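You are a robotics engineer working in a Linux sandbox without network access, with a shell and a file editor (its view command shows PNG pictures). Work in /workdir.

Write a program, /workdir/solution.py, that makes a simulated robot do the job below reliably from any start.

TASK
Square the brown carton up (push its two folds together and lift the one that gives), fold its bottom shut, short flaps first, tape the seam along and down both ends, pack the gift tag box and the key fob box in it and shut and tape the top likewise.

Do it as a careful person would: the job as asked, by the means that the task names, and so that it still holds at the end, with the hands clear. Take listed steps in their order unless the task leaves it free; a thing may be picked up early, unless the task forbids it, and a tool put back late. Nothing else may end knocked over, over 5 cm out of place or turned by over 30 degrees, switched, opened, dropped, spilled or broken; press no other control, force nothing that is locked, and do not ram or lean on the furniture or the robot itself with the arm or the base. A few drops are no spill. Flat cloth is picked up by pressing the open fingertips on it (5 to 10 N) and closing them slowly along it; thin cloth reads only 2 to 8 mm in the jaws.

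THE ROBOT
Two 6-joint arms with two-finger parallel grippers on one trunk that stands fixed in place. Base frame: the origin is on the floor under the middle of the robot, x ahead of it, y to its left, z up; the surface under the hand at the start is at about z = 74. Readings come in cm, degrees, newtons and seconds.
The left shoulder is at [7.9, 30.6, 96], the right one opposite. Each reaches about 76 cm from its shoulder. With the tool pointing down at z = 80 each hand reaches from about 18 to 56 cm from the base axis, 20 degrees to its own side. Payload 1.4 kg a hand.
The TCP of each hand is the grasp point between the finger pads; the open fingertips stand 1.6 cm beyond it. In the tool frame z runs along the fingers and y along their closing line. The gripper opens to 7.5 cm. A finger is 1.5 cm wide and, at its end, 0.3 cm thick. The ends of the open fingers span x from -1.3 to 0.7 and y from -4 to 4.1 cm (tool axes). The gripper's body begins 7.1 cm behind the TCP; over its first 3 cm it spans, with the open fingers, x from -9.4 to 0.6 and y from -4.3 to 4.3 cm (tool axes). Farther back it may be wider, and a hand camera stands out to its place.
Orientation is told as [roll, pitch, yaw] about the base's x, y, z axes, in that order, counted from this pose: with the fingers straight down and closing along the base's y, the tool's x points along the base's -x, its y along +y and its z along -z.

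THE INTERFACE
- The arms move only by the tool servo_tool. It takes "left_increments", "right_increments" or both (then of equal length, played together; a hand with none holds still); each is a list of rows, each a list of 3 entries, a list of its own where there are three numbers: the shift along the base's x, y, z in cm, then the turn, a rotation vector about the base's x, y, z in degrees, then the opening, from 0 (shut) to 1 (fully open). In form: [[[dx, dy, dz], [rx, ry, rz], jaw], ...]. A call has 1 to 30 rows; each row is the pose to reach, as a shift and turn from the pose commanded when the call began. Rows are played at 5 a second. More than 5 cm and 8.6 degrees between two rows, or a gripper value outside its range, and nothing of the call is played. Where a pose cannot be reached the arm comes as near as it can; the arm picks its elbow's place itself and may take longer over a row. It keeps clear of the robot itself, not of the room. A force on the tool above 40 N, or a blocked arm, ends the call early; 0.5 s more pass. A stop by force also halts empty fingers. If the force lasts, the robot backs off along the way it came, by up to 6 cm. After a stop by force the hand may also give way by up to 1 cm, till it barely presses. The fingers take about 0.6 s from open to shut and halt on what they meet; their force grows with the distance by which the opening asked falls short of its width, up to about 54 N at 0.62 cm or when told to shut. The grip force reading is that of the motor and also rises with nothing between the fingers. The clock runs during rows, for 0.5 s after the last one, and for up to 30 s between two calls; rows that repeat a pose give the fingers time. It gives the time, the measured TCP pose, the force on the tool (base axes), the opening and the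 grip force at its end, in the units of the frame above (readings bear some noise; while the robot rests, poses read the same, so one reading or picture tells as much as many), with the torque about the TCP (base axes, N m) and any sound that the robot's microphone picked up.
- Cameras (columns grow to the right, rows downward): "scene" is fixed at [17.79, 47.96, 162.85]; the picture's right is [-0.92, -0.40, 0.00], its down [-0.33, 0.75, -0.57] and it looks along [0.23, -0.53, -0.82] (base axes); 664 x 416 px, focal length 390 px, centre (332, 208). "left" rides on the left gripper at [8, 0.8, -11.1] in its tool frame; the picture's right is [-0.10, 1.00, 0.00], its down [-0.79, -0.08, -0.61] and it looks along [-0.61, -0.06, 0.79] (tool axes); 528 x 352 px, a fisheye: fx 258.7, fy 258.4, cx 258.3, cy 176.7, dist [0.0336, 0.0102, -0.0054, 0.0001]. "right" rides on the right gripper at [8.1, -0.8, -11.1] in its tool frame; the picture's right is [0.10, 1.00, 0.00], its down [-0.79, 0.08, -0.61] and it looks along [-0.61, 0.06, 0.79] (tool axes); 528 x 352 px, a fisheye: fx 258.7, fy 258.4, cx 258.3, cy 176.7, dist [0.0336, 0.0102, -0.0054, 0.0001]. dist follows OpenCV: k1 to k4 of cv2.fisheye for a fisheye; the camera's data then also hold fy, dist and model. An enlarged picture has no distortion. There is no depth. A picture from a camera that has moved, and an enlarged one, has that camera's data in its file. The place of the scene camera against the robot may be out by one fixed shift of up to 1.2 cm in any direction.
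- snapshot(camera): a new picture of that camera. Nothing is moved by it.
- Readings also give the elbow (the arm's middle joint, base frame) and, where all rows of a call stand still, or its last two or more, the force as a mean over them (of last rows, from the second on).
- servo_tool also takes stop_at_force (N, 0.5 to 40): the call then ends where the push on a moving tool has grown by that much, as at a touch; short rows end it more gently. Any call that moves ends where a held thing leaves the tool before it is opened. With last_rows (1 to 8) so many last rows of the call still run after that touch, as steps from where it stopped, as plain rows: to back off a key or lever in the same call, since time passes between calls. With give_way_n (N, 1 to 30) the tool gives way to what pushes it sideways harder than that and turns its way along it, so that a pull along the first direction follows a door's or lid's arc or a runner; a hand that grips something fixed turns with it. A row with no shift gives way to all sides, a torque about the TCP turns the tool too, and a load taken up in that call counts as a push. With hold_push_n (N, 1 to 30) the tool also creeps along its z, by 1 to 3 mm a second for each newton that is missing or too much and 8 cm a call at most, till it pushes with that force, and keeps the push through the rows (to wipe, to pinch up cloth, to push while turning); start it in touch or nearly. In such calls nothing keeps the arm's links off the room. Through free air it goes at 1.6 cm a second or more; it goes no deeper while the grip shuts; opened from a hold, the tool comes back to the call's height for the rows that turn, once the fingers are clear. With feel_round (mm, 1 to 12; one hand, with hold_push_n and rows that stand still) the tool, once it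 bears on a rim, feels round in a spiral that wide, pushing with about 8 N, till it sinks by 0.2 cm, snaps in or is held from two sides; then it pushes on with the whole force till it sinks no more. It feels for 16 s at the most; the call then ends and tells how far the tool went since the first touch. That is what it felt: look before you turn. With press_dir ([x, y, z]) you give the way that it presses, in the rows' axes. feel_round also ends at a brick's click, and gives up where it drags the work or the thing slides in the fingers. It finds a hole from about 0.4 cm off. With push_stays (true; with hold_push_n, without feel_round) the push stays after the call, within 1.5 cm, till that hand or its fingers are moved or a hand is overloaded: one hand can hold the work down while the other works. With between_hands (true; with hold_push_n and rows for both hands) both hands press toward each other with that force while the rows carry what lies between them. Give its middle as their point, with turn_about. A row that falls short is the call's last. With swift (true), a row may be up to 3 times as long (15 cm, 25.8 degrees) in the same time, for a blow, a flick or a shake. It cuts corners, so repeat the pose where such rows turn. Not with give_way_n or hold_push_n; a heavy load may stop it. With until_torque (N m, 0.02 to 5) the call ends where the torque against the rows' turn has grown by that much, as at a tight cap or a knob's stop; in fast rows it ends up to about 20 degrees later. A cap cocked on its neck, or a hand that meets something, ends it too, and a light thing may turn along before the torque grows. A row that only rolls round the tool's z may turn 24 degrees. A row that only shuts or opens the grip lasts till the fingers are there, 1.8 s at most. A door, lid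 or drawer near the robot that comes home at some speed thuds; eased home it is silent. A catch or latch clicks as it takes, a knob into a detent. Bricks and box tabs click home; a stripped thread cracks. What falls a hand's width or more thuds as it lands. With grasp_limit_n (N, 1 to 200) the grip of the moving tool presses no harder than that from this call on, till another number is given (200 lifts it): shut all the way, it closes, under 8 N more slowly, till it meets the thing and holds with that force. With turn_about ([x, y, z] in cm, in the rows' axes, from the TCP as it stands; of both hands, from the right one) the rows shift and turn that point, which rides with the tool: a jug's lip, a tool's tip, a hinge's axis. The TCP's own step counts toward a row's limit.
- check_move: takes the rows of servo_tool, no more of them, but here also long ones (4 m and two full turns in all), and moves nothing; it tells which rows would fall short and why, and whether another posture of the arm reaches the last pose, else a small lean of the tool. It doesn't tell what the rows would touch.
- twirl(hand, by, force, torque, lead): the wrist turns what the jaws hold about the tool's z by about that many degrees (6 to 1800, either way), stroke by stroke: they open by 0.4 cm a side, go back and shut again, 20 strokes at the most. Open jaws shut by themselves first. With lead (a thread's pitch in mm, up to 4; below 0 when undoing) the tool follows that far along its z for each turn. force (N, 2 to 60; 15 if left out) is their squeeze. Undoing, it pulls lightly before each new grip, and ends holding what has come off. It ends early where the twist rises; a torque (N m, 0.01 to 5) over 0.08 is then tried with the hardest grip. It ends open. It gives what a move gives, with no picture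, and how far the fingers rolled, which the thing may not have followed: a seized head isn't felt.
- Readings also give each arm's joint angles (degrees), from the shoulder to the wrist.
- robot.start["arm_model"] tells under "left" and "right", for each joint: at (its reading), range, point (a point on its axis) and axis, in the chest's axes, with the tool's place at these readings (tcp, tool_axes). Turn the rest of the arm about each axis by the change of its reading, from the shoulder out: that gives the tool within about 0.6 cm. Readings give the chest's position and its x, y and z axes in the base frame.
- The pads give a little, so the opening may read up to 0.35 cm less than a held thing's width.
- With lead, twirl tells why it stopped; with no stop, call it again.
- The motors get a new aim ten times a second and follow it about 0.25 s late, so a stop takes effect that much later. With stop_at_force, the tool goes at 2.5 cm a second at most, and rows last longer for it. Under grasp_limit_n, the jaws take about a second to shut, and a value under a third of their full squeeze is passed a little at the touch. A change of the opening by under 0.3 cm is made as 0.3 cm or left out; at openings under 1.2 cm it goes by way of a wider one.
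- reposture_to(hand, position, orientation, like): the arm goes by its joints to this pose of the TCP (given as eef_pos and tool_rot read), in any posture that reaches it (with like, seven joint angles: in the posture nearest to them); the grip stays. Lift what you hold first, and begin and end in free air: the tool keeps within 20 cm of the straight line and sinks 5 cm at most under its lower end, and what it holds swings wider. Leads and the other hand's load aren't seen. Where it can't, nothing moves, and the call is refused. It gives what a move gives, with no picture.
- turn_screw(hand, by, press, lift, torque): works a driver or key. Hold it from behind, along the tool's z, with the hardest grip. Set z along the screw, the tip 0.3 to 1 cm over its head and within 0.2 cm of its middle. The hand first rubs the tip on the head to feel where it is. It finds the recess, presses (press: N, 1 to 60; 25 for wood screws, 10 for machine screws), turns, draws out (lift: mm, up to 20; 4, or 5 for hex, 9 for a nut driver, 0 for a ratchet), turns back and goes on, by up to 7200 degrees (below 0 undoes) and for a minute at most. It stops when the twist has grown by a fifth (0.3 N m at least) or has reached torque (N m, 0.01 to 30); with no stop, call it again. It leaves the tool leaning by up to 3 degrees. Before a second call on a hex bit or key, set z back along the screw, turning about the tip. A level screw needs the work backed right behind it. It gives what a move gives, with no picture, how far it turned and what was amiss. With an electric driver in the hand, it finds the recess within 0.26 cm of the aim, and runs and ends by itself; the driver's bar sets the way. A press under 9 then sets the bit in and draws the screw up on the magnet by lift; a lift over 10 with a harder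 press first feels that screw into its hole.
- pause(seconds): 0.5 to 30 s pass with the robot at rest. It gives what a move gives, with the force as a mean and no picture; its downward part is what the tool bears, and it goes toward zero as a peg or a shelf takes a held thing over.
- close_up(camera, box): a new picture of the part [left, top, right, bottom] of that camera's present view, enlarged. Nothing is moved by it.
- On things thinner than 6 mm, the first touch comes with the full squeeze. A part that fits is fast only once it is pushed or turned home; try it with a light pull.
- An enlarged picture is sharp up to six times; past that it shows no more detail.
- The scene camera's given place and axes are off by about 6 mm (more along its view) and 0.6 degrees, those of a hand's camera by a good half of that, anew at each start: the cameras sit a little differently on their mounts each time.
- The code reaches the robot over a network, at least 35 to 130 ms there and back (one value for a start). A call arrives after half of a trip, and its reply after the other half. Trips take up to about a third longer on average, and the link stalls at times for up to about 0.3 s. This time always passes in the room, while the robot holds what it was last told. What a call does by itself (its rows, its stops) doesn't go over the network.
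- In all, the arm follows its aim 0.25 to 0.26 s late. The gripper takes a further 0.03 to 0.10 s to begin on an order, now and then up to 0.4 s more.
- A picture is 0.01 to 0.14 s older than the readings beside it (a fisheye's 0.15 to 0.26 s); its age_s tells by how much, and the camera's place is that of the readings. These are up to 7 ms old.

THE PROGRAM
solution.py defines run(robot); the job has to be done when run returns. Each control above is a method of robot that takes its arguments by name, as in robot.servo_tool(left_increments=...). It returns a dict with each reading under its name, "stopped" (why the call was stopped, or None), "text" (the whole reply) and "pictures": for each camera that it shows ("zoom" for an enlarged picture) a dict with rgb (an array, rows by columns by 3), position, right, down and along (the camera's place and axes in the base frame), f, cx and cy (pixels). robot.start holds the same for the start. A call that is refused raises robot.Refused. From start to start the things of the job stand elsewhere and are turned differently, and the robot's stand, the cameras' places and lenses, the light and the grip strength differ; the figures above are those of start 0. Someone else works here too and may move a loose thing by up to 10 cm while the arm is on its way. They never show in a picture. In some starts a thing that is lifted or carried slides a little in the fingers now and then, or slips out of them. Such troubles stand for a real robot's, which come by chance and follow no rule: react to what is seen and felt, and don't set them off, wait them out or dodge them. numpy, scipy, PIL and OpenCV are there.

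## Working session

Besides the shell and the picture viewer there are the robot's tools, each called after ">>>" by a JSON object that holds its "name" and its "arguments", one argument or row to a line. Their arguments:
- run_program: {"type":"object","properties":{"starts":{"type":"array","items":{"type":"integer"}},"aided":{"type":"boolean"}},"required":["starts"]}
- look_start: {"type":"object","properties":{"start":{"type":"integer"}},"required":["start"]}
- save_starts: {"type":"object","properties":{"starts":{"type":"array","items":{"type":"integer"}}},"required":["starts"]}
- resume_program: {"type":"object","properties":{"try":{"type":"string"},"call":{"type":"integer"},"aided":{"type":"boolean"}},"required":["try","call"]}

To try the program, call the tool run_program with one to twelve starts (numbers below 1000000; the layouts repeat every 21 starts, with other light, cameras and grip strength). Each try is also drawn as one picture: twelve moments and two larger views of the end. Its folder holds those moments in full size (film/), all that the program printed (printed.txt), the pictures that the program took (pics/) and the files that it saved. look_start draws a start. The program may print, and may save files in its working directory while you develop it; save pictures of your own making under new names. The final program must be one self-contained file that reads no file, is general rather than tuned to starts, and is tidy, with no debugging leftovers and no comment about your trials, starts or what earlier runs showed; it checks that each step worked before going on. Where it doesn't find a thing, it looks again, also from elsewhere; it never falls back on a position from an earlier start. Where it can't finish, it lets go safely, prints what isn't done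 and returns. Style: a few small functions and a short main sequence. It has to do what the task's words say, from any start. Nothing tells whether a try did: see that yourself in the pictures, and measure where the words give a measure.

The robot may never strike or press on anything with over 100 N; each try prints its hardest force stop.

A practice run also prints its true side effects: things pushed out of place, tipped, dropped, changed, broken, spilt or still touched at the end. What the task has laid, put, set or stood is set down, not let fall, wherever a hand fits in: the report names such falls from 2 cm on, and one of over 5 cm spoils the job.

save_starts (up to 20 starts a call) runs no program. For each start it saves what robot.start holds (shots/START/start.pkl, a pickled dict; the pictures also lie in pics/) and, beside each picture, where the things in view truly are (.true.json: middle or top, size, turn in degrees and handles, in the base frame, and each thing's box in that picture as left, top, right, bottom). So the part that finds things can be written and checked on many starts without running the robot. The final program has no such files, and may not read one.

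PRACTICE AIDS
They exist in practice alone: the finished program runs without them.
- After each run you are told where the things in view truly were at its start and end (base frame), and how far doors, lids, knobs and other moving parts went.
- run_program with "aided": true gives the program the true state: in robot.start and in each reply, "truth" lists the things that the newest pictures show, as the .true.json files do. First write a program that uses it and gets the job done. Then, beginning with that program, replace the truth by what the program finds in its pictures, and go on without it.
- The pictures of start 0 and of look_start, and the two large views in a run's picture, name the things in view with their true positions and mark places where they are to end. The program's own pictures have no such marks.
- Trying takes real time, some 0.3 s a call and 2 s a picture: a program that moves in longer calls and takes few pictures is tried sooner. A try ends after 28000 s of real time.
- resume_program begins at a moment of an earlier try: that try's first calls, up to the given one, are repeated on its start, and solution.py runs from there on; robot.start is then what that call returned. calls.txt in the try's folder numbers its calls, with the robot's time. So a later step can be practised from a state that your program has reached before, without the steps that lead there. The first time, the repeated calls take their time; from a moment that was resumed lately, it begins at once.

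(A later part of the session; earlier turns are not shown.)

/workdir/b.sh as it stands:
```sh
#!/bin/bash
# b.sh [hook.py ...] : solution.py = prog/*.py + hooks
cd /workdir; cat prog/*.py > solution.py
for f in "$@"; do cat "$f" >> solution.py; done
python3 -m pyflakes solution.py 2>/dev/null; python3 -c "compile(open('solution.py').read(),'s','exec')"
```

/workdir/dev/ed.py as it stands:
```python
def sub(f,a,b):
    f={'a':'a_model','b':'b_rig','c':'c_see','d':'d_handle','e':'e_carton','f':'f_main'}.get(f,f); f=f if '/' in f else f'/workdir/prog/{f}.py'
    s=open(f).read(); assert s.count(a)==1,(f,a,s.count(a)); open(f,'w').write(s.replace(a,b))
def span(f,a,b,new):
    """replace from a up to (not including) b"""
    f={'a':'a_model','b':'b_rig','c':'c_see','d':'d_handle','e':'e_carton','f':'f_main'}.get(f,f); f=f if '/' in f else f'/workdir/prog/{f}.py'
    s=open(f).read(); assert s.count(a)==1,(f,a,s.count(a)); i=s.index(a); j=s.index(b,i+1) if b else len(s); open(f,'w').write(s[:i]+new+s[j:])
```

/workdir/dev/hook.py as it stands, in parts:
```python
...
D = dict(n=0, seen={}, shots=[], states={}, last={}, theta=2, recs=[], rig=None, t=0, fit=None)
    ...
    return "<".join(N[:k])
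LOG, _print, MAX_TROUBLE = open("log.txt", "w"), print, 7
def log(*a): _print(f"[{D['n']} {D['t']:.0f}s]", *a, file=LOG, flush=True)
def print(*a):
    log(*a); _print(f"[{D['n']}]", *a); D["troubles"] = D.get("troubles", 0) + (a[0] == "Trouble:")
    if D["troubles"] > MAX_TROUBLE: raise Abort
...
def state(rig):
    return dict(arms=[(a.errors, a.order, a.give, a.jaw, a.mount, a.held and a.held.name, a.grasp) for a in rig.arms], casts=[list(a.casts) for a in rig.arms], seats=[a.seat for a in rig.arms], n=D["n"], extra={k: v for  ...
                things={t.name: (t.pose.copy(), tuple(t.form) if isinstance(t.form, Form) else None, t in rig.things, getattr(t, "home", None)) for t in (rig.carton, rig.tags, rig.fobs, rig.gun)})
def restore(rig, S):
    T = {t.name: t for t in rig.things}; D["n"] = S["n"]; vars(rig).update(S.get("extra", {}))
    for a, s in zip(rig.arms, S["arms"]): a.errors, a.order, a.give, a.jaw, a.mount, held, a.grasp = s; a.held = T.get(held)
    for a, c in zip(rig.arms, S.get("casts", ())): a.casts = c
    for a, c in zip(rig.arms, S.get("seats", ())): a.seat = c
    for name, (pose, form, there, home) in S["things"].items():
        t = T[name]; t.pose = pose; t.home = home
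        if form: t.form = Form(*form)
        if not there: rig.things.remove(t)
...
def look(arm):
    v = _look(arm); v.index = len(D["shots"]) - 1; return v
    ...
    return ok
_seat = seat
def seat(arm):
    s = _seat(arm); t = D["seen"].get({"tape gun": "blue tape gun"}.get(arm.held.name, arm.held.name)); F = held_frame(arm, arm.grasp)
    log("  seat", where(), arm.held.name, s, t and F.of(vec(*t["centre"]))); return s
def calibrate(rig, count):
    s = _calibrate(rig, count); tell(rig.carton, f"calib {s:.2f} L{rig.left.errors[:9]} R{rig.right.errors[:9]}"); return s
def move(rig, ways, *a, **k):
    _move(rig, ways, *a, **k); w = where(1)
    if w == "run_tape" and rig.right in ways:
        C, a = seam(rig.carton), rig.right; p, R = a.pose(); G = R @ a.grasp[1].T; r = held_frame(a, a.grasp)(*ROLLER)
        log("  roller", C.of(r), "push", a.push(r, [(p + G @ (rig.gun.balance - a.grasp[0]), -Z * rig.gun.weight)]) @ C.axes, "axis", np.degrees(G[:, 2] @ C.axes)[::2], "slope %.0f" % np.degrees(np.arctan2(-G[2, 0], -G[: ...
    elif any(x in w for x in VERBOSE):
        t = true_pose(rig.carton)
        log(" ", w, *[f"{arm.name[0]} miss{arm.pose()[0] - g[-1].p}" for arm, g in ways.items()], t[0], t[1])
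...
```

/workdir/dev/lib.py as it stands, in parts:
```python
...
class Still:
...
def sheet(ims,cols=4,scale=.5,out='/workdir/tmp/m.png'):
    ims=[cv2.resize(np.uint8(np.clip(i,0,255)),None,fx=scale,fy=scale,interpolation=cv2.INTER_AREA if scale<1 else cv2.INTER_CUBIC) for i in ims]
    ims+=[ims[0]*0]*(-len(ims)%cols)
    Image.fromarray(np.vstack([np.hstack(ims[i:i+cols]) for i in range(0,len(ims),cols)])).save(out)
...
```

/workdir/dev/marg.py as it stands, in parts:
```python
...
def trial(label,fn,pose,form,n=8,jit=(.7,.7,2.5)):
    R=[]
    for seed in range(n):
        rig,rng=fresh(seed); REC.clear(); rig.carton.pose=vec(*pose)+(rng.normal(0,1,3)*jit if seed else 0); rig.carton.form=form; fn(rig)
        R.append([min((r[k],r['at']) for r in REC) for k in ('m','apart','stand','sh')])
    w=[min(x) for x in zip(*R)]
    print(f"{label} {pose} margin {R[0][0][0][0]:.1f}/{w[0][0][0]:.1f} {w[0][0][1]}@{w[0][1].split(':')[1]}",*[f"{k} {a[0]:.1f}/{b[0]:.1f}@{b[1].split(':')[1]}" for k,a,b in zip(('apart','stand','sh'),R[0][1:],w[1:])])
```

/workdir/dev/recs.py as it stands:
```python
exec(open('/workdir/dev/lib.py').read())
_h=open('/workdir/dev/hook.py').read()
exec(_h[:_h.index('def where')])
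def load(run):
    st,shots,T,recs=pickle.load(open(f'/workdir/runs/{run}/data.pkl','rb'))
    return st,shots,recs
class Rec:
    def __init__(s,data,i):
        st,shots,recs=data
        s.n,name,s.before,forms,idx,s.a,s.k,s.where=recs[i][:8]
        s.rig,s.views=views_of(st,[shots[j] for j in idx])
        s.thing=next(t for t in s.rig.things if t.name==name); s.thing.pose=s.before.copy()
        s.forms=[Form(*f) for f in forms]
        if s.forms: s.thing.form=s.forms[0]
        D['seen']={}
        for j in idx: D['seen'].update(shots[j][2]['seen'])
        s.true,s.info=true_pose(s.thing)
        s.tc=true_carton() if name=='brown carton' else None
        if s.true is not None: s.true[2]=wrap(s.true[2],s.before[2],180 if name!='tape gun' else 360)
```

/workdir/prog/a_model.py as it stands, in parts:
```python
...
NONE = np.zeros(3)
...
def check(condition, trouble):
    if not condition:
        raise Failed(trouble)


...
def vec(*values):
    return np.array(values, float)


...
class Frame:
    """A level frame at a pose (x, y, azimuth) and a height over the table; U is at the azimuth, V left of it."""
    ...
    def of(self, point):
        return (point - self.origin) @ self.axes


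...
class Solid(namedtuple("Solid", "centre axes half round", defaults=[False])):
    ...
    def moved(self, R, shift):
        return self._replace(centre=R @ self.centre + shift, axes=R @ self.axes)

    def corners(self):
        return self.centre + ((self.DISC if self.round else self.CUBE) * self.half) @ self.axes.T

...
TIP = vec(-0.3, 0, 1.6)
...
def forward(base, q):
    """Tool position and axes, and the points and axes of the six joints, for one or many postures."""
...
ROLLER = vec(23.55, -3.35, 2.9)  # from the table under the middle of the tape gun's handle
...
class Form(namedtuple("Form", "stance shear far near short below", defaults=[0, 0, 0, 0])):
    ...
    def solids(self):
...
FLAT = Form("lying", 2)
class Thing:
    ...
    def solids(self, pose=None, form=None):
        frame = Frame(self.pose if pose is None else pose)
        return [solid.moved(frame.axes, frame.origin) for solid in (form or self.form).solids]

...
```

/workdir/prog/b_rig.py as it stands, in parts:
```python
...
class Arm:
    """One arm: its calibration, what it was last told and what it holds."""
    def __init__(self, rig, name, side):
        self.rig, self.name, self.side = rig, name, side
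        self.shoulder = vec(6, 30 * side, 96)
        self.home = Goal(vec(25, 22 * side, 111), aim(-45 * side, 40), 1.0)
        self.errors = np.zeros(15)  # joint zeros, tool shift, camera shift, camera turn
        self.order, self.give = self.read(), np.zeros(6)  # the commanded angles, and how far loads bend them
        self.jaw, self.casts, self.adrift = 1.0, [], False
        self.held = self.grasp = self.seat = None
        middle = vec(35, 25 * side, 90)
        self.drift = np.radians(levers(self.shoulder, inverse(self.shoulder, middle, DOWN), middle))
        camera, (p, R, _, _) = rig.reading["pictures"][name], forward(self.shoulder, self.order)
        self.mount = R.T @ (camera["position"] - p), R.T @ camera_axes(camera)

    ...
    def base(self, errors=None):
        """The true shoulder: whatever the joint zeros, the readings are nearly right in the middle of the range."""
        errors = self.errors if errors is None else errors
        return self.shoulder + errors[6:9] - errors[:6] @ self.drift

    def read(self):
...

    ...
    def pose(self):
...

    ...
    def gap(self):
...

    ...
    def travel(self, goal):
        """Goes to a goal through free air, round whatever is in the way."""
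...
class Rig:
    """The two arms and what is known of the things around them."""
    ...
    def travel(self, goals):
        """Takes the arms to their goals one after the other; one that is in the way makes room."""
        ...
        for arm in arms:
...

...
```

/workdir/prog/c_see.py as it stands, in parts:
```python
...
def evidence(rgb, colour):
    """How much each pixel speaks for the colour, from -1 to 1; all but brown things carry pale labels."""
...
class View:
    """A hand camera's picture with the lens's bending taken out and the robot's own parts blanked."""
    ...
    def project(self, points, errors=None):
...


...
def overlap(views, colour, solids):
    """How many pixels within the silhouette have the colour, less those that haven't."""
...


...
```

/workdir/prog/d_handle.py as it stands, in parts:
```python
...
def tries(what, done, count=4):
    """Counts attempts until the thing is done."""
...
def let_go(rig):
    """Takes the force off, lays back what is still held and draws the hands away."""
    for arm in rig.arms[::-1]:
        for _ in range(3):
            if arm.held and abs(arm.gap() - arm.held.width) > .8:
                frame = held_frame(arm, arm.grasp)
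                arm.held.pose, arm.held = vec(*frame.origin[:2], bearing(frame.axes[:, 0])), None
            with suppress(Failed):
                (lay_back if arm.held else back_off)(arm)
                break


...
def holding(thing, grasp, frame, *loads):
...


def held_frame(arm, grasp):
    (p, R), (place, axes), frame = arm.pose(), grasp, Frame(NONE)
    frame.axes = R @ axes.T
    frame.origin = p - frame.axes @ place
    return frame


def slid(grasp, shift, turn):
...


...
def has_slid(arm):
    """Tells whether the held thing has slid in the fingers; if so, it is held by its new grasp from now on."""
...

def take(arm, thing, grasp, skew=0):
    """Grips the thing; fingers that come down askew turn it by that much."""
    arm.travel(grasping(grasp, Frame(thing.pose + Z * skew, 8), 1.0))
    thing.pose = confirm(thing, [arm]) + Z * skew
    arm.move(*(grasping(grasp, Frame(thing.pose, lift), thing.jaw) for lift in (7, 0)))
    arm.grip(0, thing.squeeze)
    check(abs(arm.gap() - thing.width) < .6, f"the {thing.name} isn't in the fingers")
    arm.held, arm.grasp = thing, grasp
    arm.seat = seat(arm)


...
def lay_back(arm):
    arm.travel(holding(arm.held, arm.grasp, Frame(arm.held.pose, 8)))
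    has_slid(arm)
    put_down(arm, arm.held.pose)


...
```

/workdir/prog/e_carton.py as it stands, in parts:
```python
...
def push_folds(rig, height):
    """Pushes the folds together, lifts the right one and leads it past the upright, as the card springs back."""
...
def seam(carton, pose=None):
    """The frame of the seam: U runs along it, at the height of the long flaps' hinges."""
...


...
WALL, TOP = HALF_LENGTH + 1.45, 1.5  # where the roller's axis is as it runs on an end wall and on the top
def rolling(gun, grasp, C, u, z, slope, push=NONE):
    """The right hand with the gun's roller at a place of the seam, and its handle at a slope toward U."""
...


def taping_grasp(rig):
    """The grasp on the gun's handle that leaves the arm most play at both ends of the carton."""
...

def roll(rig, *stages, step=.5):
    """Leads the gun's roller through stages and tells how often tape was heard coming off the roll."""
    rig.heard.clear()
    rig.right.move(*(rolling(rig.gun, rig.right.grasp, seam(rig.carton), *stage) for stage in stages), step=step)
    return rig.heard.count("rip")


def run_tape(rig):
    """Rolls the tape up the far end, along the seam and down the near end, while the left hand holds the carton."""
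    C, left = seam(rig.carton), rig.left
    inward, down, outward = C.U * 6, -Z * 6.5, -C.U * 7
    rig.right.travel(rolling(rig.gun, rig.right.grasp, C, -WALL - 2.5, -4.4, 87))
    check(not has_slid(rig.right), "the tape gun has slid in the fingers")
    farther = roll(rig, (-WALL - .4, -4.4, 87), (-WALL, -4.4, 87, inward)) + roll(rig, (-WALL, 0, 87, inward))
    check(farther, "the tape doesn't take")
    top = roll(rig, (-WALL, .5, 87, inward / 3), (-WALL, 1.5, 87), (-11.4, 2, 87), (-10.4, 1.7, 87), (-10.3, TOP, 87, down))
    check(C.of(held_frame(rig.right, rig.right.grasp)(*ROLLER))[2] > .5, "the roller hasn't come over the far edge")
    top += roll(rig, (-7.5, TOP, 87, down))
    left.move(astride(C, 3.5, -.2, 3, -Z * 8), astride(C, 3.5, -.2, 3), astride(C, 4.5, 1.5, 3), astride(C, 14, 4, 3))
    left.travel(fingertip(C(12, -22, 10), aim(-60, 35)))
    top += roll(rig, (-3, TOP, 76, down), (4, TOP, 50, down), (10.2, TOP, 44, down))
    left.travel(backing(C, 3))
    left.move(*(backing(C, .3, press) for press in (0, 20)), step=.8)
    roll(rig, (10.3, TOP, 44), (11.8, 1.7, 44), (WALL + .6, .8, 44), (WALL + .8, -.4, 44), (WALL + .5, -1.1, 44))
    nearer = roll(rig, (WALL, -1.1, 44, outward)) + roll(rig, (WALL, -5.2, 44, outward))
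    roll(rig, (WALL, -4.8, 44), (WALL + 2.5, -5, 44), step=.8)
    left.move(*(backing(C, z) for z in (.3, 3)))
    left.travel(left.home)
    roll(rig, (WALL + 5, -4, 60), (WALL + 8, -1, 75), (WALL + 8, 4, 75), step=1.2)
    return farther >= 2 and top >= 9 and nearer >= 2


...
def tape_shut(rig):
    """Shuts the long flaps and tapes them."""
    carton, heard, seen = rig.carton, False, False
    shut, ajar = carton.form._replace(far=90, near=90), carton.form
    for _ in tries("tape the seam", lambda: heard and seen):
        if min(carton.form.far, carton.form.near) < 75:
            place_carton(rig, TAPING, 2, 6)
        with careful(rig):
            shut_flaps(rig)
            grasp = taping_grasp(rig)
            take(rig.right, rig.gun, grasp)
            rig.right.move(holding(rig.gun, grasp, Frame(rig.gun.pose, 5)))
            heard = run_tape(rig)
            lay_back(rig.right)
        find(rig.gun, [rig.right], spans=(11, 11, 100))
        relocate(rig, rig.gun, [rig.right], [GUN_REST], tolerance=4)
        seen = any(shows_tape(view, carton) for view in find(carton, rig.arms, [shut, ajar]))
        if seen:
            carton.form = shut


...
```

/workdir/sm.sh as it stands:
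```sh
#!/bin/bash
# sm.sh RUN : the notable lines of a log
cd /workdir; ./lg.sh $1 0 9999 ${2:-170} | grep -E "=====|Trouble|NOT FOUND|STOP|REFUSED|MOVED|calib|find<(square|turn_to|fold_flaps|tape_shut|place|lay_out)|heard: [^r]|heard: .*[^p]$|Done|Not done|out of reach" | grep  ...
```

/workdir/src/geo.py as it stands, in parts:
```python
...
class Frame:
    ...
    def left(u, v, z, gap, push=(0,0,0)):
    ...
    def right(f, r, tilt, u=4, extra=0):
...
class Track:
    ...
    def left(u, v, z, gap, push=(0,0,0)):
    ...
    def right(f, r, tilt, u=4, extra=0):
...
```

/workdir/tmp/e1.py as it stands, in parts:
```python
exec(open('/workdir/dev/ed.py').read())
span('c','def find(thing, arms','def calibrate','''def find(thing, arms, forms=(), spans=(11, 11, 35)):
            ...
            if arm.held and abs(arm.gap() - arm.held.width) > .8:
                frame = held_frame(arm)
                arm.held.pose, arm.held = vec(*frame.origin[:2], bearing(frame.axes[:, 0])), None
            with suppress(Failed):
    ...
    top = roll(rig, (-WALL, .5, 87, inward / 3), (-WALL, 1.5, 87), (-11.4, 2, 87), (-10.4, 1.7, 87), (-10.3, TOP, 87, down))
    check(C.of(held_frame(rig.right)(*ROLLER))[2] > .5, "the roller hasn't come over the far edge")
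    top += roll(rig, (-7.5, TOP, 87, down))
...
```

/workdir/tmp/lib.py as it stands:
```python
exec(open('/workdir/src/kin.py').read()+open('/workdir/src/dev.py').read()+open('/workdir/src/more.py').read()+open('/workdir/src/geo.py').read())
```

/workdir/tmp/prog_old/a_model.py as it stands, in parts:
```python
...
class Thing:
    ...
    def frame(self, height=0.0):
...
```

```bash
cd /workdir; cat > tmp/h2.py <<'E'
exec(open('/workdir/dev/recs.py').read())
ims=[]
for a in sys.argv[1:]:
  run,ns=a.split(':'); st,shots,recs=load(run); S=pickle.load(open(f'/workdir/runs/{run}/states.pkl','rb'))
  st={**st,'pictures':{h:dict(position=NONE,right=X,down=Y,along=Z) for h in('left','right')}}; rig=Rig(Still(st)); ref=None
  for h,pic,r in shots:
    if str(r['n']) not in ns.split(','): continue
    s=pickle.loads(S[min(max(S),r['n']-1)]); rig.reading=r; rig.left.errors,rig.right.errors=r['errors']
    for a,c,x in zip(rig.arms,s['casts'],s['arms']): a.casts=list(c); a.jaw=a.gap()/7.5; a.mount=x[4]
    arm=rig.right; grasp=s['arms'][1][6]; v=View(arm,pic); gun=rig.gun
    def sol(g): f=held_frame(arm,g); return [s.moved(f.axes,f.origin) for s in gun.form.solids[:2]]
    x=max(product(np.arange(-3,3.1,.4),range(-36,37,2)),key=lambda x:overlap([v],'blue',sol(slid(grasp,*x))))
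    m=v.evidence['blue']>0; ref=m if ref is None else ref
    t=r['seen']['blue tape gun']; F=held_frame(arm,grasp)
    print(r['n'],x,'iou %.2f'%((m&ref).sum()/(m|ref).sum()),'area',m.sum(),F.of(vec(*t['centre'])),F.of(vec(*t['handles'][0])))
    im=np.uint8(np.clip(v.rgb,0,255)).copy(); e=v.evidence['blue']; ev=np.uint8(np.dstack([np.clip(-e,0,1)*120,np.clip(e,0,1)*255,e*0])).copy()
    for I in(im,ev):
      for g,c in((grasp,(255,0,0)),(slid(grasp,*x),(255,255,255))):
        for so in sol(g): cv2.polylines(I,[cv2.convexHull(np.int32(v.project(so.corners())))],True,c)
    ims+=[im[:,200:600],ev[:,200:600]]
sheet(ims,4,.9)
E
python3 tmp/h2.py 124_start32:613,619,622,625 124_start32:653,657,679 122_start32:682,686,708
```

```text
613 (np.float64(-0.20000000000000062), -2) iou 1.00 area 10897 [8.7 1.9 2.7] [-0.6  0.2  2.7]
619 (np.float64(-0.6000000000000005), -2) iou 0.74 area 9984 [9.  1.8 0.9] [-0.   0.1  3.1]
622 (np.float64(-0.20000000000000062), 10) iou 0.76 area 9644 [9.5 1.2 0.3] [ 0.6 -0.5  3. ]
625 (np.float64(-0.20000000000000062), 0) iou 0.75 area 10166 [9.4 1.8 1.3] [0.1 0.1 2.1]
653 (np.float64(-0.20000000000000062), -4) iou 1.00 area 11460 [8.7 1.9 2.8] [-0.6  0.2  2.8]
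657 (np.float64(-0.20000000000000062), -4) iou 0.96 area 11651 [9.4 1.1 2.9] [ 0.1 -0.4  2.9]
679 (np.float64(-1.0000000000000004), -8) iou 0.59 area 8701 [9.5 1.8 2.5] [0.1 0.1 2.8]
682 (np.float64(-0.20000000000000062), -4) iou 1.00 area 11610 [8.6 1.9 3. ] [-0.7  0.3  3. ]
686 (np.float64(-0.20000000000000062), -4) iou 0.96 area 11779 [9.2 1.  3. ] [-0.2 -0.5  3. ]
708 (np.float64(-0.20000000000000062), 0) iou 0.88 area 10896 [8.9 1.8 2.4] [-0.5  0.1  3. ]
```

View /workdir/tmp/m.png

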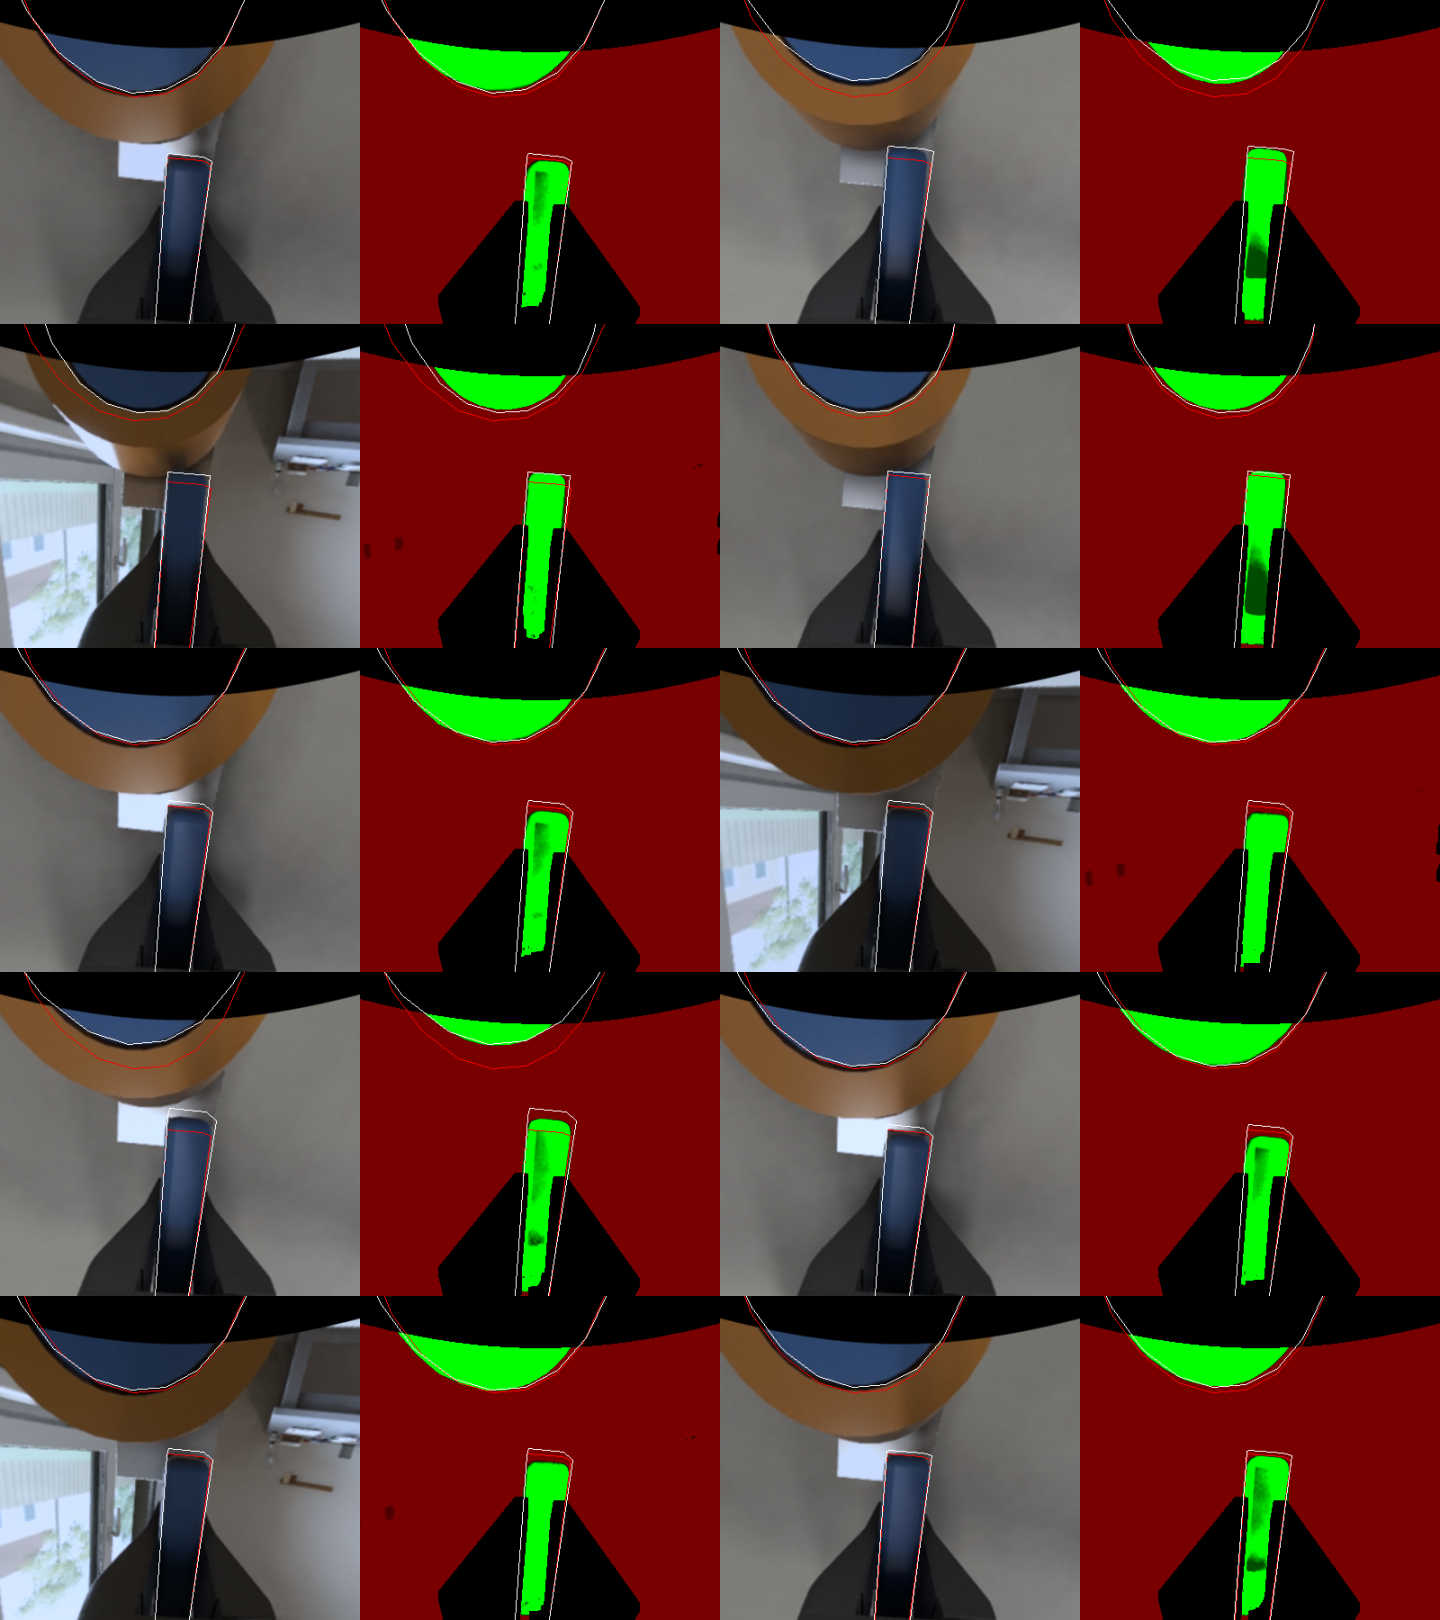

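```bash
cd /workdir; sed -i 's/np.arange(-3,3.1,.4),range(-36,37,2)/np.arange(-2.5,2.5,.1),range(-30,31,2)/; s/print(r\[.n.\],x,/print(r["n"],vec(*x),/' tmp/h2.py; time python3 tmp/h2.py 124_start32:613,619,622,625 124_start32:653,657,679 122_start32:682,686,708 122_start32:613,617,639 119_start32:613,616,619,622 123_start32:621
```

```text
613 [-0.3 -4. ] iou 1.00 area 10897 [8.7 1.9 2.7] [-0.6  0.2  2.7]
619 [-0.5  0. ] iou 0.74 area 9984 [9.  1.8 0.9] [-0.   0.1  3.1]
622 [-0.4  4. ] iou 0.76 area 9644 [9.5 1.2 0.3] [ 0.6 -0.5  3. ]
625 [-0.3 -2. ] iou 0.75 area 10166 [9.4 1.8 1.3] [0.1 0.1 2.1]
653 [-0.2 -4. ] iou 1.00 area 11460 [8.7 1.9 2.8] [-0.6  0.2  2.8]
657 [-0.2 -4. ] iou 0.96 area 11651 [9.4 1.1 2.9] [ 0.1 -0.4  2.9]
679 [-0.8 -2. ] iou 0.59 area 8701 [9.5 1.8 2.5] [0.1 0.1 2.8]
682 [-0.2 -4. ] iou 1.00 area 11610 [8.6 1.9 3. ] [-0.7  0.3  3. ]
686 [-0.2 -4. ] iou 0.96 area 11779 [9.2 1.  3. ] [-0.2 -0.5  3. ]
708 [-0.2  0. ] iou 0.88 area 10896 [8.9 1.8 2.4] [-0.5  0.1  3. ]
613 [-0.3 -4. ] iou 1.00 area 10897 [8.7 1.9 2.7] [-0.6  0.2  2.7]
617 [-0.3 -4. ] iou 0.94 area 11241 [9.5 1.2 2.9] [ 0.1 -0.4  2.8]
639 [-0.3 -2. ] iou 0.95 area 10873 [9.  1.8 2.4] [-0.4  0.2  2.6]
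613 [-0.3 -4. ] iou 1.00 area 10834 [8.7 1.9 2.7] [-0.6  0.2  2.7]
616 [-0.3 -4. ] iou 0.96 area 10998 [8.8 1.8 2.5] [-0.6  0.1  2.6]
619 [-0.7 16. ] iou 0.62 area 8572 [10.1  1.1 -1.4] [ 1.3 -0.4  1.9]
622 [-0.7 16. ] iou 0.63 area 8634 [ 9.9  1.8 -1.2] [1.2 0.  2.1]
621 [-0.8 -2. ] iou 1.00 area 8577 [10.   1.1  2.6] [ 0.7 -0.4  2.9]
real	0m36.061s
user	0m34.709s
sys	0m0.299s
```

```bash
cd /workdir; python3 - <<'E'
exec(open('/workdir/dev/ed.py').read())
sub('b','self.jaw, self.casts, self.adrift = 1.0, [], False\n        self.held = self.grasp = self.seat = None','self.jaw, self.held, self.grasp, self.casts, self.adrift = 1.0, None, None, [], False')
sub('d','frame = held_frame(arm, arm.grasp)\n','frame = held_frame(arm)\n')
span('d','def held_frame(arm, grasp):','def take(','''def held_frame(arm):
    (p, R), (place, axes), frame = arm.pose(), arm.grasp, Frame(NONE)
    frame.axes = R @ axes.T
    frame.origin = p - frame.axes @ place
    return frame


''')
sub('d','''    arm.seat = seat(arm)
''','')
sub('d','''Frame(arm.held.pose, 8)))
    has_slid(arm)
''','''Frame(arm.held.pose, 10)))
''')
sub('e','held_frame(rig.right, rig.right.grasp)(*ROLLER)','held_frame(rig.right)(*ROLLER)')
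sub('e','''    rig.right.travel(rolling(rig.gun, rig.right.grasp, C, -WALL - 2.5, -4.4, 87))
    check(not has_slid(rig.right), "the tape gun has slid in the fingers")
''','')
sub('e','''def roll(rig, *stages''','''def fetch_gun(rig):
    """Brings the gun to the carton's far end, and tells how well it still looks as it did when it was gripped."""
    right, gun, grasp = rig.right, rig.gun, taping_grasp(rig)
    take(right, gun, grasp)
    before = right.look().evidence[gun.colour] > 0
    right.move(holding(gun, grasp, Frame(gun.pose, 5)))
    right.travel(rolling(gun, grasp, seam(rig.carton), -WALL - 2.5, -4.4, 87))
    after = (right.look().evidence[gun.colour] > 0) & (cv2.dilate(np.uint8(before), np.ones((31, 31))) > 0)
    return (before & after).sum() / max((before | after).sum(), 1)


def roll(rig, *stages''')
sub('e','''            grasp = taping_grasp(rig)
            take(rig.right, rig.gun, grasp)
            rig.right.move(holding(rig.gun, grasp, Frame(rig.gun.pose, 5)))
''','''            check(fetch_gun(rig) >= (.85, .85, .7, .5, 0)[attempt], "the tape gun has slid in the fingers")
''')
sub('e','''    for _ in tries("tape the seam", lambda: heard and seen):''','''    for attempt in tries("tape the seam", lambda: heard and seen, 5):''')
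h='/workdir/dev/hook.py'
sub(h,'held_frame(a, a.grasp)(*ROLLER)','held_frame(a)(*ROLLER)')
sub(h,' seats=[a.seat for a in rig.arms],','')
sub(h,'''    for a, c in zip(rig.arms, S.get("seats", ())): a.seat = c
''','')
span(h,'_seat = seat','def calibrate(rig, count):','''_fetch_gun, _lay_back = fetch_gun, lay_back
def _inhand(arm):
    t = D["seen"].get("blue tape gun"); F = held_frame(arm); return t and (F.of(vec(*t["centre"])), F.of(vec(*t["handles"][0])))
def fetch_gun(rig):
    s = _fetch_gun(rig); log("  seat %.2f" % s, _inhand(rig.right)); return s
''')
sub('/workdir/dev/hook.py','MAX_TROUBLE = open("log.txt", "w"), print, 7','MAX_TROUBLE = open("log.txt", "w"), print, 9')
E
sed -i 's/|heard: \[^r\]|/|seat|heard: [^r]|/; s/fold_flaps|/fold_near|fold_far|/' sm.sh; ./b.sh dev/hook.py; cat dev/dry.py | head -60
```

```text
"""Kinematic dry run: python3 dev/dry.py START [seed] [-v]"""
exec(open('/workdir/dev/lib.py').read())
GUNS={0:(44,-58,5),2:(45,-50,10),4:(40,-55,-10),5:(45,-52,0),8:(47,-63,0),9:(38,-50,20),10:(43.5,-49.3,2),11:(50,-60,-20),12:(43,-52,0),17:(36,-46,-15),18:(48,-48,24),19:(43,-56,-5),20:(46,-50,0)}
def dry(start,seed=0,verbose=False,jitter=1.0,upto=None):
    G=globals(); m=Mock(G,start); T=m.T; rng=np.random.default_rng(seed*100+start)
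    if start==20: T={**T,**run_views('085_start20')[2]}
    if 'brown carton' not in T: T={**T,'brown carton':{'centre':[46,-22,74],'yaw':-86}}
    truth={'brown carton':true_flat(T),'gift tag box':true_box(T,'gift tag box'),'key fob box':true_box(T,'key fob box'),'tape gun':true_gun(T) if 'blue tape gun' in T else vec(*GUNS[start])}
    S={'rig':None,'min':{}}
    def rough(thing,form,views,spans): yield truth.pop(thing.name)
    def recog(thing,views,forms=(),spans=None):
        if thing.name in truth: thing.pose=truth.pop(thing.name)
        thing.pose=thing.pose+(rng.normal(0,1,3)*vec(.3,.3,1)*jitter if sys._getframe(1).f_code.co_name!='confirm' else 0); thing.form=thing.form if thing.form in forms or not forms else forms[0]; return True
    def calib(rig,count):
        for arm in rig.arms:
            arm.other.travel(arm.other.home); arm.other.look(); n=len(list(islice(survey(arm,rig.carton),count)))
            if n<count: print('few views',n)
            if seed and not arm.errors.any(): arm.errors[:6]=np.r_[rng.normal(0,.6,3),rng.choice([-1,1])*rng.uniform(1,4.5),rng.normal(0,1),rng.normal(0,2.5)]
        return 1
    def look(arm): arm.rig.call('pause',seconds=.5); m.pics+=1
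    def where():
        f=sys._getframe(); N=[]
        while f:
            if '/prog/' in f.f_code.co_filename and f.f_code.co_name not in ('call','play','move','both','roll','<genexpr>','run','grip','mv'): N.append(f'{f.f_code.co_name}:{f.f_lineno}')
            f=f.f_back
        return N
    def gap(arm):
        if arm.jaw>0: return arm.jaw*7.5
        f=sys._getframe(1)
        return f.f_locals['thing'].width if f.f_code.co_name=='take' else arm.held.width if arm.held else .26
    def tip(arm):
        p,R,_,_=forward(arm.base(),arm.order+arm.give+arm.errors[:6]); return p,R
    def watch(mm):
        rig=S['rig']; N=where(); key=N[0] if not N[0].startswith('travel') else 'travel<'+N[1].split(':')[0]; key=N[-1].split(':')[0][:9]+' '+key
        C={}; r=S['min'].setdefault(key,[99,99,99,99,''])
        for arm in rig.arms:
            q=inverse(arm.shoulder,*mm.cmd[arm.name]); h=arm.held; arm.held=None; b=arm.errors; arm.errors=b*0
            c,rad=arm.spheres(q[None],arm.jaw); arm.held=h; arm.errors=b; C[arm]=(c[0],rad)
            if margin(q)<r[0]: r[0]=margin(q); r[4]=arm.name[0]+str(np.minimum(q-LIMITS[:,0],LIMITS[:,1]-q).argmin()+1)
            r[2]=min(r[2],min((s.distance(c[0])-rad)[rad==0].min() for s in ROOM[1:3])); r[3]=min(r[3],length(c[0]-arm.shoulder)[rad==0].min())
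        (a,ra),(b,rb)=C.values(); r[1]=min(r[1],(cdist(a,b)-ra[:,None]-rb).min())
    m.watch=watch
    if not hasattr(Rig,'_mv'): Rig._mv=Rig.move
    def mv(rig,ways,*a,**k):
        N=where(); names=[n.split(':')[0] for n in N]; f=sys._getframe(); own=rig.carton
        while f:
            if f.f_code.co_name in('take','put_down','relocate','lower_in'): own=f.f_locals.get('thing') or f.f_locals.get('box'); break
            f=f.f_back
        for arm,goals in ways.items():
            Q=np.array([arm.order+arm.give+arm.errors[:6]]+[inverse(arm.base(),g.p,g.R) for g in goals]); Q=np.vstack([np.linspace(a,b,4) for a,b in zip(Q,Q[1:])])
            c,rad=arm.spheres(Q,goals[-1].jaw if goals[-1].jaw is not None else arm.jaw)
            for t in rig.things:
                if t is own or t is arm.held or t is arm.other.held or t.name=='working place' or (t is rig.carton and 'lower_in' in names): continue
                d=min((s.distance(c)-rad).min() for s in t.solids()); key=f'{N[-1].split(":")[0][:9]} {N[0]} {arm.name[0]} {t.name}'
                S['near'][key]=min(S['near'].get(key,99),d)
        if names[0] in('drag_by_flap','slide','centre','tumble'):
            for t in rig.things:
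                if t is not rig.carton:
                    d=min(s.distance(np.vstack([x.surface() for x in t.solids()])).min() for s in rig.carton.solids()); key=f'{N[-1].split(":")[0][:9]} {N[0]} carton {t.name}'
                    S['near'][key]=min(S['near'].get(key,99),d)
```

```bash
cd /workdir; sed -n 60,100p dev/dry.py; cat dev/marg.py | head -40; cat tmp/t7.py | head -20
```

```text
                    S['near'][key]=min(S['near'].get(key,99),d)
        Rig._mv(rig,ways,*a,**k)
    Rig.move=mv; S['near']={}
    G.update(rough_poses=rough,recognise=recog,calibrate=calib); Arm.look=look; Arm.gap=gap; Arm.pose=tip
    rig=S['rig']=Rig(m)
    class H(list):
        def count(s,x): return 17
        def clear(s): pass
    rig.heard=H(); t0=time.time(); times=[]
    def lg(rig):
        import traceback; e=sys.exc_info()[1]; print('   at',[f'{f.name}:{f.lineno}' for f in traceback.extract_tb(e.__traceback__)][1:]); raise SystemExit
    G['let_go']=lg
    try:
        for name,step in (STEPS+[('tidy',tidy_up)])[:upto]:
            with careful(rig): step(rig)
            times.append(round(m.t))
    except SystemExit: print('  FAILED start',start,'seed',seed,[t.pose for t in rig.things],rig.left.errors[:6],rig.right.errors[:6])
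    print(start,seed,'times',times,'calls',m.n,'pics',m.pics,'cpu',round(time.time()-t0))
    for k,r in S['min'].items():
        if verbose or r[0]<1.5 or r[1]<(3.8 if 'fold_short' not in k else 1) or r[2]<.8 or r[3]<5: print(f'    {k:40s} margin {r[0]:5.1f} {r[4]} apart {r[1]:5.1f} stand {r[2]:5.1f} shoulder {r[3]:5.1f}')
    for k,d in S['near'].items():
        if d<1.5: print(f'    NEAR {k} {d:.1f}')
    return rig
if __name__=='__main__':
    a=[x for x in sys.argv[1:] if x[0]!='-']
    for s in eval(a[0]):
        for seed in eval(a[1]) if len(a)>1 else [0]: dry(s,seed,'-v' in sys.argv,upto=int(a[2]) if len(a)>2 else None)
"""Margins of a primitive without playing it."""
exec(open('/workdir/dev/lib.py').read())
REC=[]
def note(rig,ways):
    f=sys._getframe(2)
    while f.f_code.co_name in('move','both','roll','go','<lambda>'): f=f.f_back
    for stage in zip(*ways.values()):
        for arm,g in zip(ways,stage):
            arm.order,arm.give=arm.solve(g); arm.jaw=arm.jaw if g.jaw is None else g.jaw
        C=[];r=dict(m=(99,''),stand=99,sh=99)
        for arm in rig.arms:
            q=arm.order; h,b=arm.held,arm.errors; arm.held=None; arm.errors=b*0
            c,rad=arm.spheres(q[None],arm.jaw); arm.held,arm.errors=h,b; C.append((c[0],rad))
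            if arm in ways:
                r['m']=min(r['m'],(margin(q),arm.name[0]+str(np.minimum(q-LIMITS[:,0],LIMITS[:,1]-q).argmin()+1)))
                r['stand']=min(r['stand'],min((s.distance(c[0])-rad)[rad==0].min() for s in ROOM[1:3])); r['sh']=min(r['sh'],length(c[0]-arm.shoulder)[rad==0].min())
        (a,ra),(b,rb)=C; r['apart']=(cdist(a,b)-ra[:,None]-rb).min(); r['at']=f'{f.f_code.co_name}:{f.f_lineno}'; REC.append(r)
Rig.move=lambda rig,ways,**k: note(rig,ways)
Arm.travel=lambda arm,g: note(arm.rig,{arm:[g]})
Arm.grip=lambda arm,jaw,f=0: setattr(arm,'jaw',jaw)
Arm.read=lambda arm: arm.order+arm.give if hasattr(arm,'give') else inverse(arm.shoulder,*arm.home[:2])
Rig.call=lambda *a,**k: None
def check(*a): pass
def confirm(*a): pass
_m=Mock(globals(),13)
def fresh(seed=0):
    rig=Rig(_m); rng=np.random.default_rng(seed)
    if seed:
        for arm in rig.arms: arm.errors[:6]=np.r_[rng.normal(0,.6,3),rng.choice([-1,1])*rng.uniform(1,4.5),rng.normal(0,1.2),rng.normal(0,2.5)]
    return rig,rng
def trial(label,fn,pose,form,n=8,jit=(.7,.7,2.5)):
    R=[]
    for seed in range(n):
        rig,rng=fresh(seed); REC.clear(); rig.carton.pose=vec(*pose)+(rng.normal(0,1,3)*jit if seed else 0); rig.carton.form=form; fn(rig)
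        R.append([min((r[k],r['at']) for r in REC) for k in ('m','apart','stand','sh')])
    w=[min(x) for x in zip(*R)]
    print(f"{label} {pose} margin {R[0][0][0][0]:.1f}/{w[0][0][0]:.1f} {w[0][0][1]}@{w[0][1].split(':')[1]}",*[f"{k} {a[0]:.1f}/{b[0]:.1f}@{b[1].split(':')[1]}" for k,a,b in zip(('apart','stand','sh'),R[0][1:],w[1:])])
exec(open('/workdir/dev/marg.py').read())
Arm.tip=lambda arm: (lambda p,R,*_: p+R@TIP)(*forward(arm.base(),arm.order+arm.give+arm.errors[:6]))
Arm.pose=lambda arm: forward(arm.base(),arm.order+arm.give+arm.errors[:6])[:2]
def ast(C,u,z,gap,push=NONE): return fingertip(C(u, 0, z), aim(C.azimuth + 180+YAW, np.interp(z, (1, 9), (TILT, 36))), gap / OPENING, push)
def tp(rig):
    C=seam(rig.carton); left=rig.left
    left.move(ast(C,U,5,7.5),ast(C,U,.4,3,-Z*20))
    g=taping_grasp(rig); rig.right.held,rig.right.grasp=rig.gun,g; rig.right.jaw=0.29; rig.heard=[]
    inward, down = C.U * 6, -Z * 6.5
    roll(rig, (-WALL, -4.8, 87, inward), (-WALL, 0, 87, inward))
    roll(rig, (STOP, TOP, 87, down))
    left.move(ast(C, U+.5, -.2, 3, -Z * 8), ast(C, U+.5, -.2, 3), ast(C, U+1.5, 1.5, 3), ast(C, 14, 4, 3))
for U,STOP,TILT,YAW in ((1.5,-6.5,20,0),(3,-7.5,20,0),(4,-7.5,20,0),(3,-7.5,26,0),(3,-7.5,30,0),(3,-7.5,26,-10),(3,-7.5,26,10),(3,-7.5,20,-12)):
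  for form in (Form('standing',88,90,90,98),):
    trial(f'{U,STOP,TILT,YAW}',tp,tuple(TAPING),form,16,(.7,.7,2.5))
```

```bash
cd /workdir; cat > tmp/t8.py <<'E'
exec(open('/workdir/dev/marg.py').read())
Arm.tip=lambda arm: (lambda p,R,*_: p+R@TIP)(*forward(arm.base(),arm.order+arm.give+arm.errors[:6]))
Arm.pose=lambda arm: forward(arm.base(),arm.order+arm.give+arm.errors[:6])[:2]
for x in (37.5,38.2,39,40.5):
  for y,a in ((-7.5,-90),(-6.5,-93.5),(-8.5,-86.5),(-6.5,-86.5),(-8.5,-93.5)):
    trial('sq',lambda rig: push_folds(rig,.75),(x,y,a),FLAT,8,(0,0,0))
E
python3 tmp/t8.py
```

```text
sq (37.5, -7.5, -90) margin 27.8/21.4 r4@78 apart 14.9/14.4@78 stand 10.9/10.0@73 sh 20.9/19.8@73
sq (37.5, -6.5, -93.5) margin 28.6/22.3 r4@78 apart 14.9/14.4@78 stand 9.8/8.9@73 sh 19.7/18.8@73
sq (37.5, -8.5, -86.5) margin 26.8/20.3 r4@78 apart 14.9/14.5@78 stand 9.8/8.8@54 sh 20.9/19.8@82
sq (37.5, -6.5, -86.5) margin 26.4/19.9 r4@78 apart 14.9/14.4@78 stand 9.8/8.9@54 sh 20.3/19.3@82
sq (37.5, -8.5, -93.5) margin 29.0/22.8 r4@78 apart 14.9/14.4@78 stand 9.6/8.6@73 sh 19.6/18.6@73
sq (38.2, -7.5, -90) margin 27.0/20.5 r4@78 apart 14.9/14.4@78 stand 11.6/10.7@73 sh 21.6/20.6@73
sq (38.2, -6.5, -93.5) margin 27.9/21.4 r4@78 apart 14.9/14.4@78 stand 10.6/9.6@73 sh 20.4/19.5@73
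sq (38.2, -8.5, -86.5) margin 26.0/19.4 r4@78 apart 14.9/14.5@78 stand 10.5/9.5@54 sh 21.5/20.4@82
sq (38.2, -6.5, -86.5) margin 25.6/18.9 r4@78 apart 14.9/14.4@78 stand 10.5/9.6@54 sh 21.0/20.0@82
sq (38.2, -8.5, -93.5) margin 28.3/21.9 r4@78 apart 14.9/14.4@78 stand 10.4/9.3@73 sh 20.3/19.3@73
sq (39, -7.5, -90) margin 26.0/19.4 r4@78 apart 14.9/14.4@78 stand 12.5/11.6@73 sh 22.4/21.4@73
sq (39, -6.5, -93.5) margin 26.9/20.4 r4@78 apart 14.9/14.4@78 stand 11.4/10.4@73 sh 21.2/20.3@73
sq (39, -8.5, -86.5) margin 25.0/18.3 r4@78 apart 14.9/14.5@78 stand 11.3/10.3@54 sh 22.3/21.1@82
sq (39, -6.5, -86.5) margin 24.6/17.7 r4@78 apart 14.9/14.4@78 stand 11.3/10.4@54 sh 21.8/20.7@82
sq (39, -8.5, -93.5) margin 27.4/20.9 r4@78 apart 14.9/14.5@78 stand 11.2/10.2@73 sh 21.1/20.1@73
sq (40.5, -7.5, -90) margin 24.1/17.2 r4@78 apart 14.9/14.5@78 stand 14.0/13.1@73 sh 23.9/22.9@73
sq (40.5, -6.5, -93.5) margin 25.0/18.2 r4@78 apart 15.0/14.4@78 stand 12.9/12.0@73 sh 22.7/21.8@73
sq (40.5, -8.5, -86.5) margin 23.0/15.9 r4@78 apart 14.9/14.5@78 stand 12.8/11.8@54 sh 23.7/22.5@82
sq (40.5, -6.5, -86.5) margin 22.5/15.2 r4@78 apart 14.9/14.5@78 stand 12.8/11.9@54 sh 23.2/22.2@82
sq (40.5, -8.5, -93.5) margin 25.6/18.8 r4@78 apart 15.0/14.5@78 stand 12.8/11.8@73 sh 22.6/21.6@73
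```

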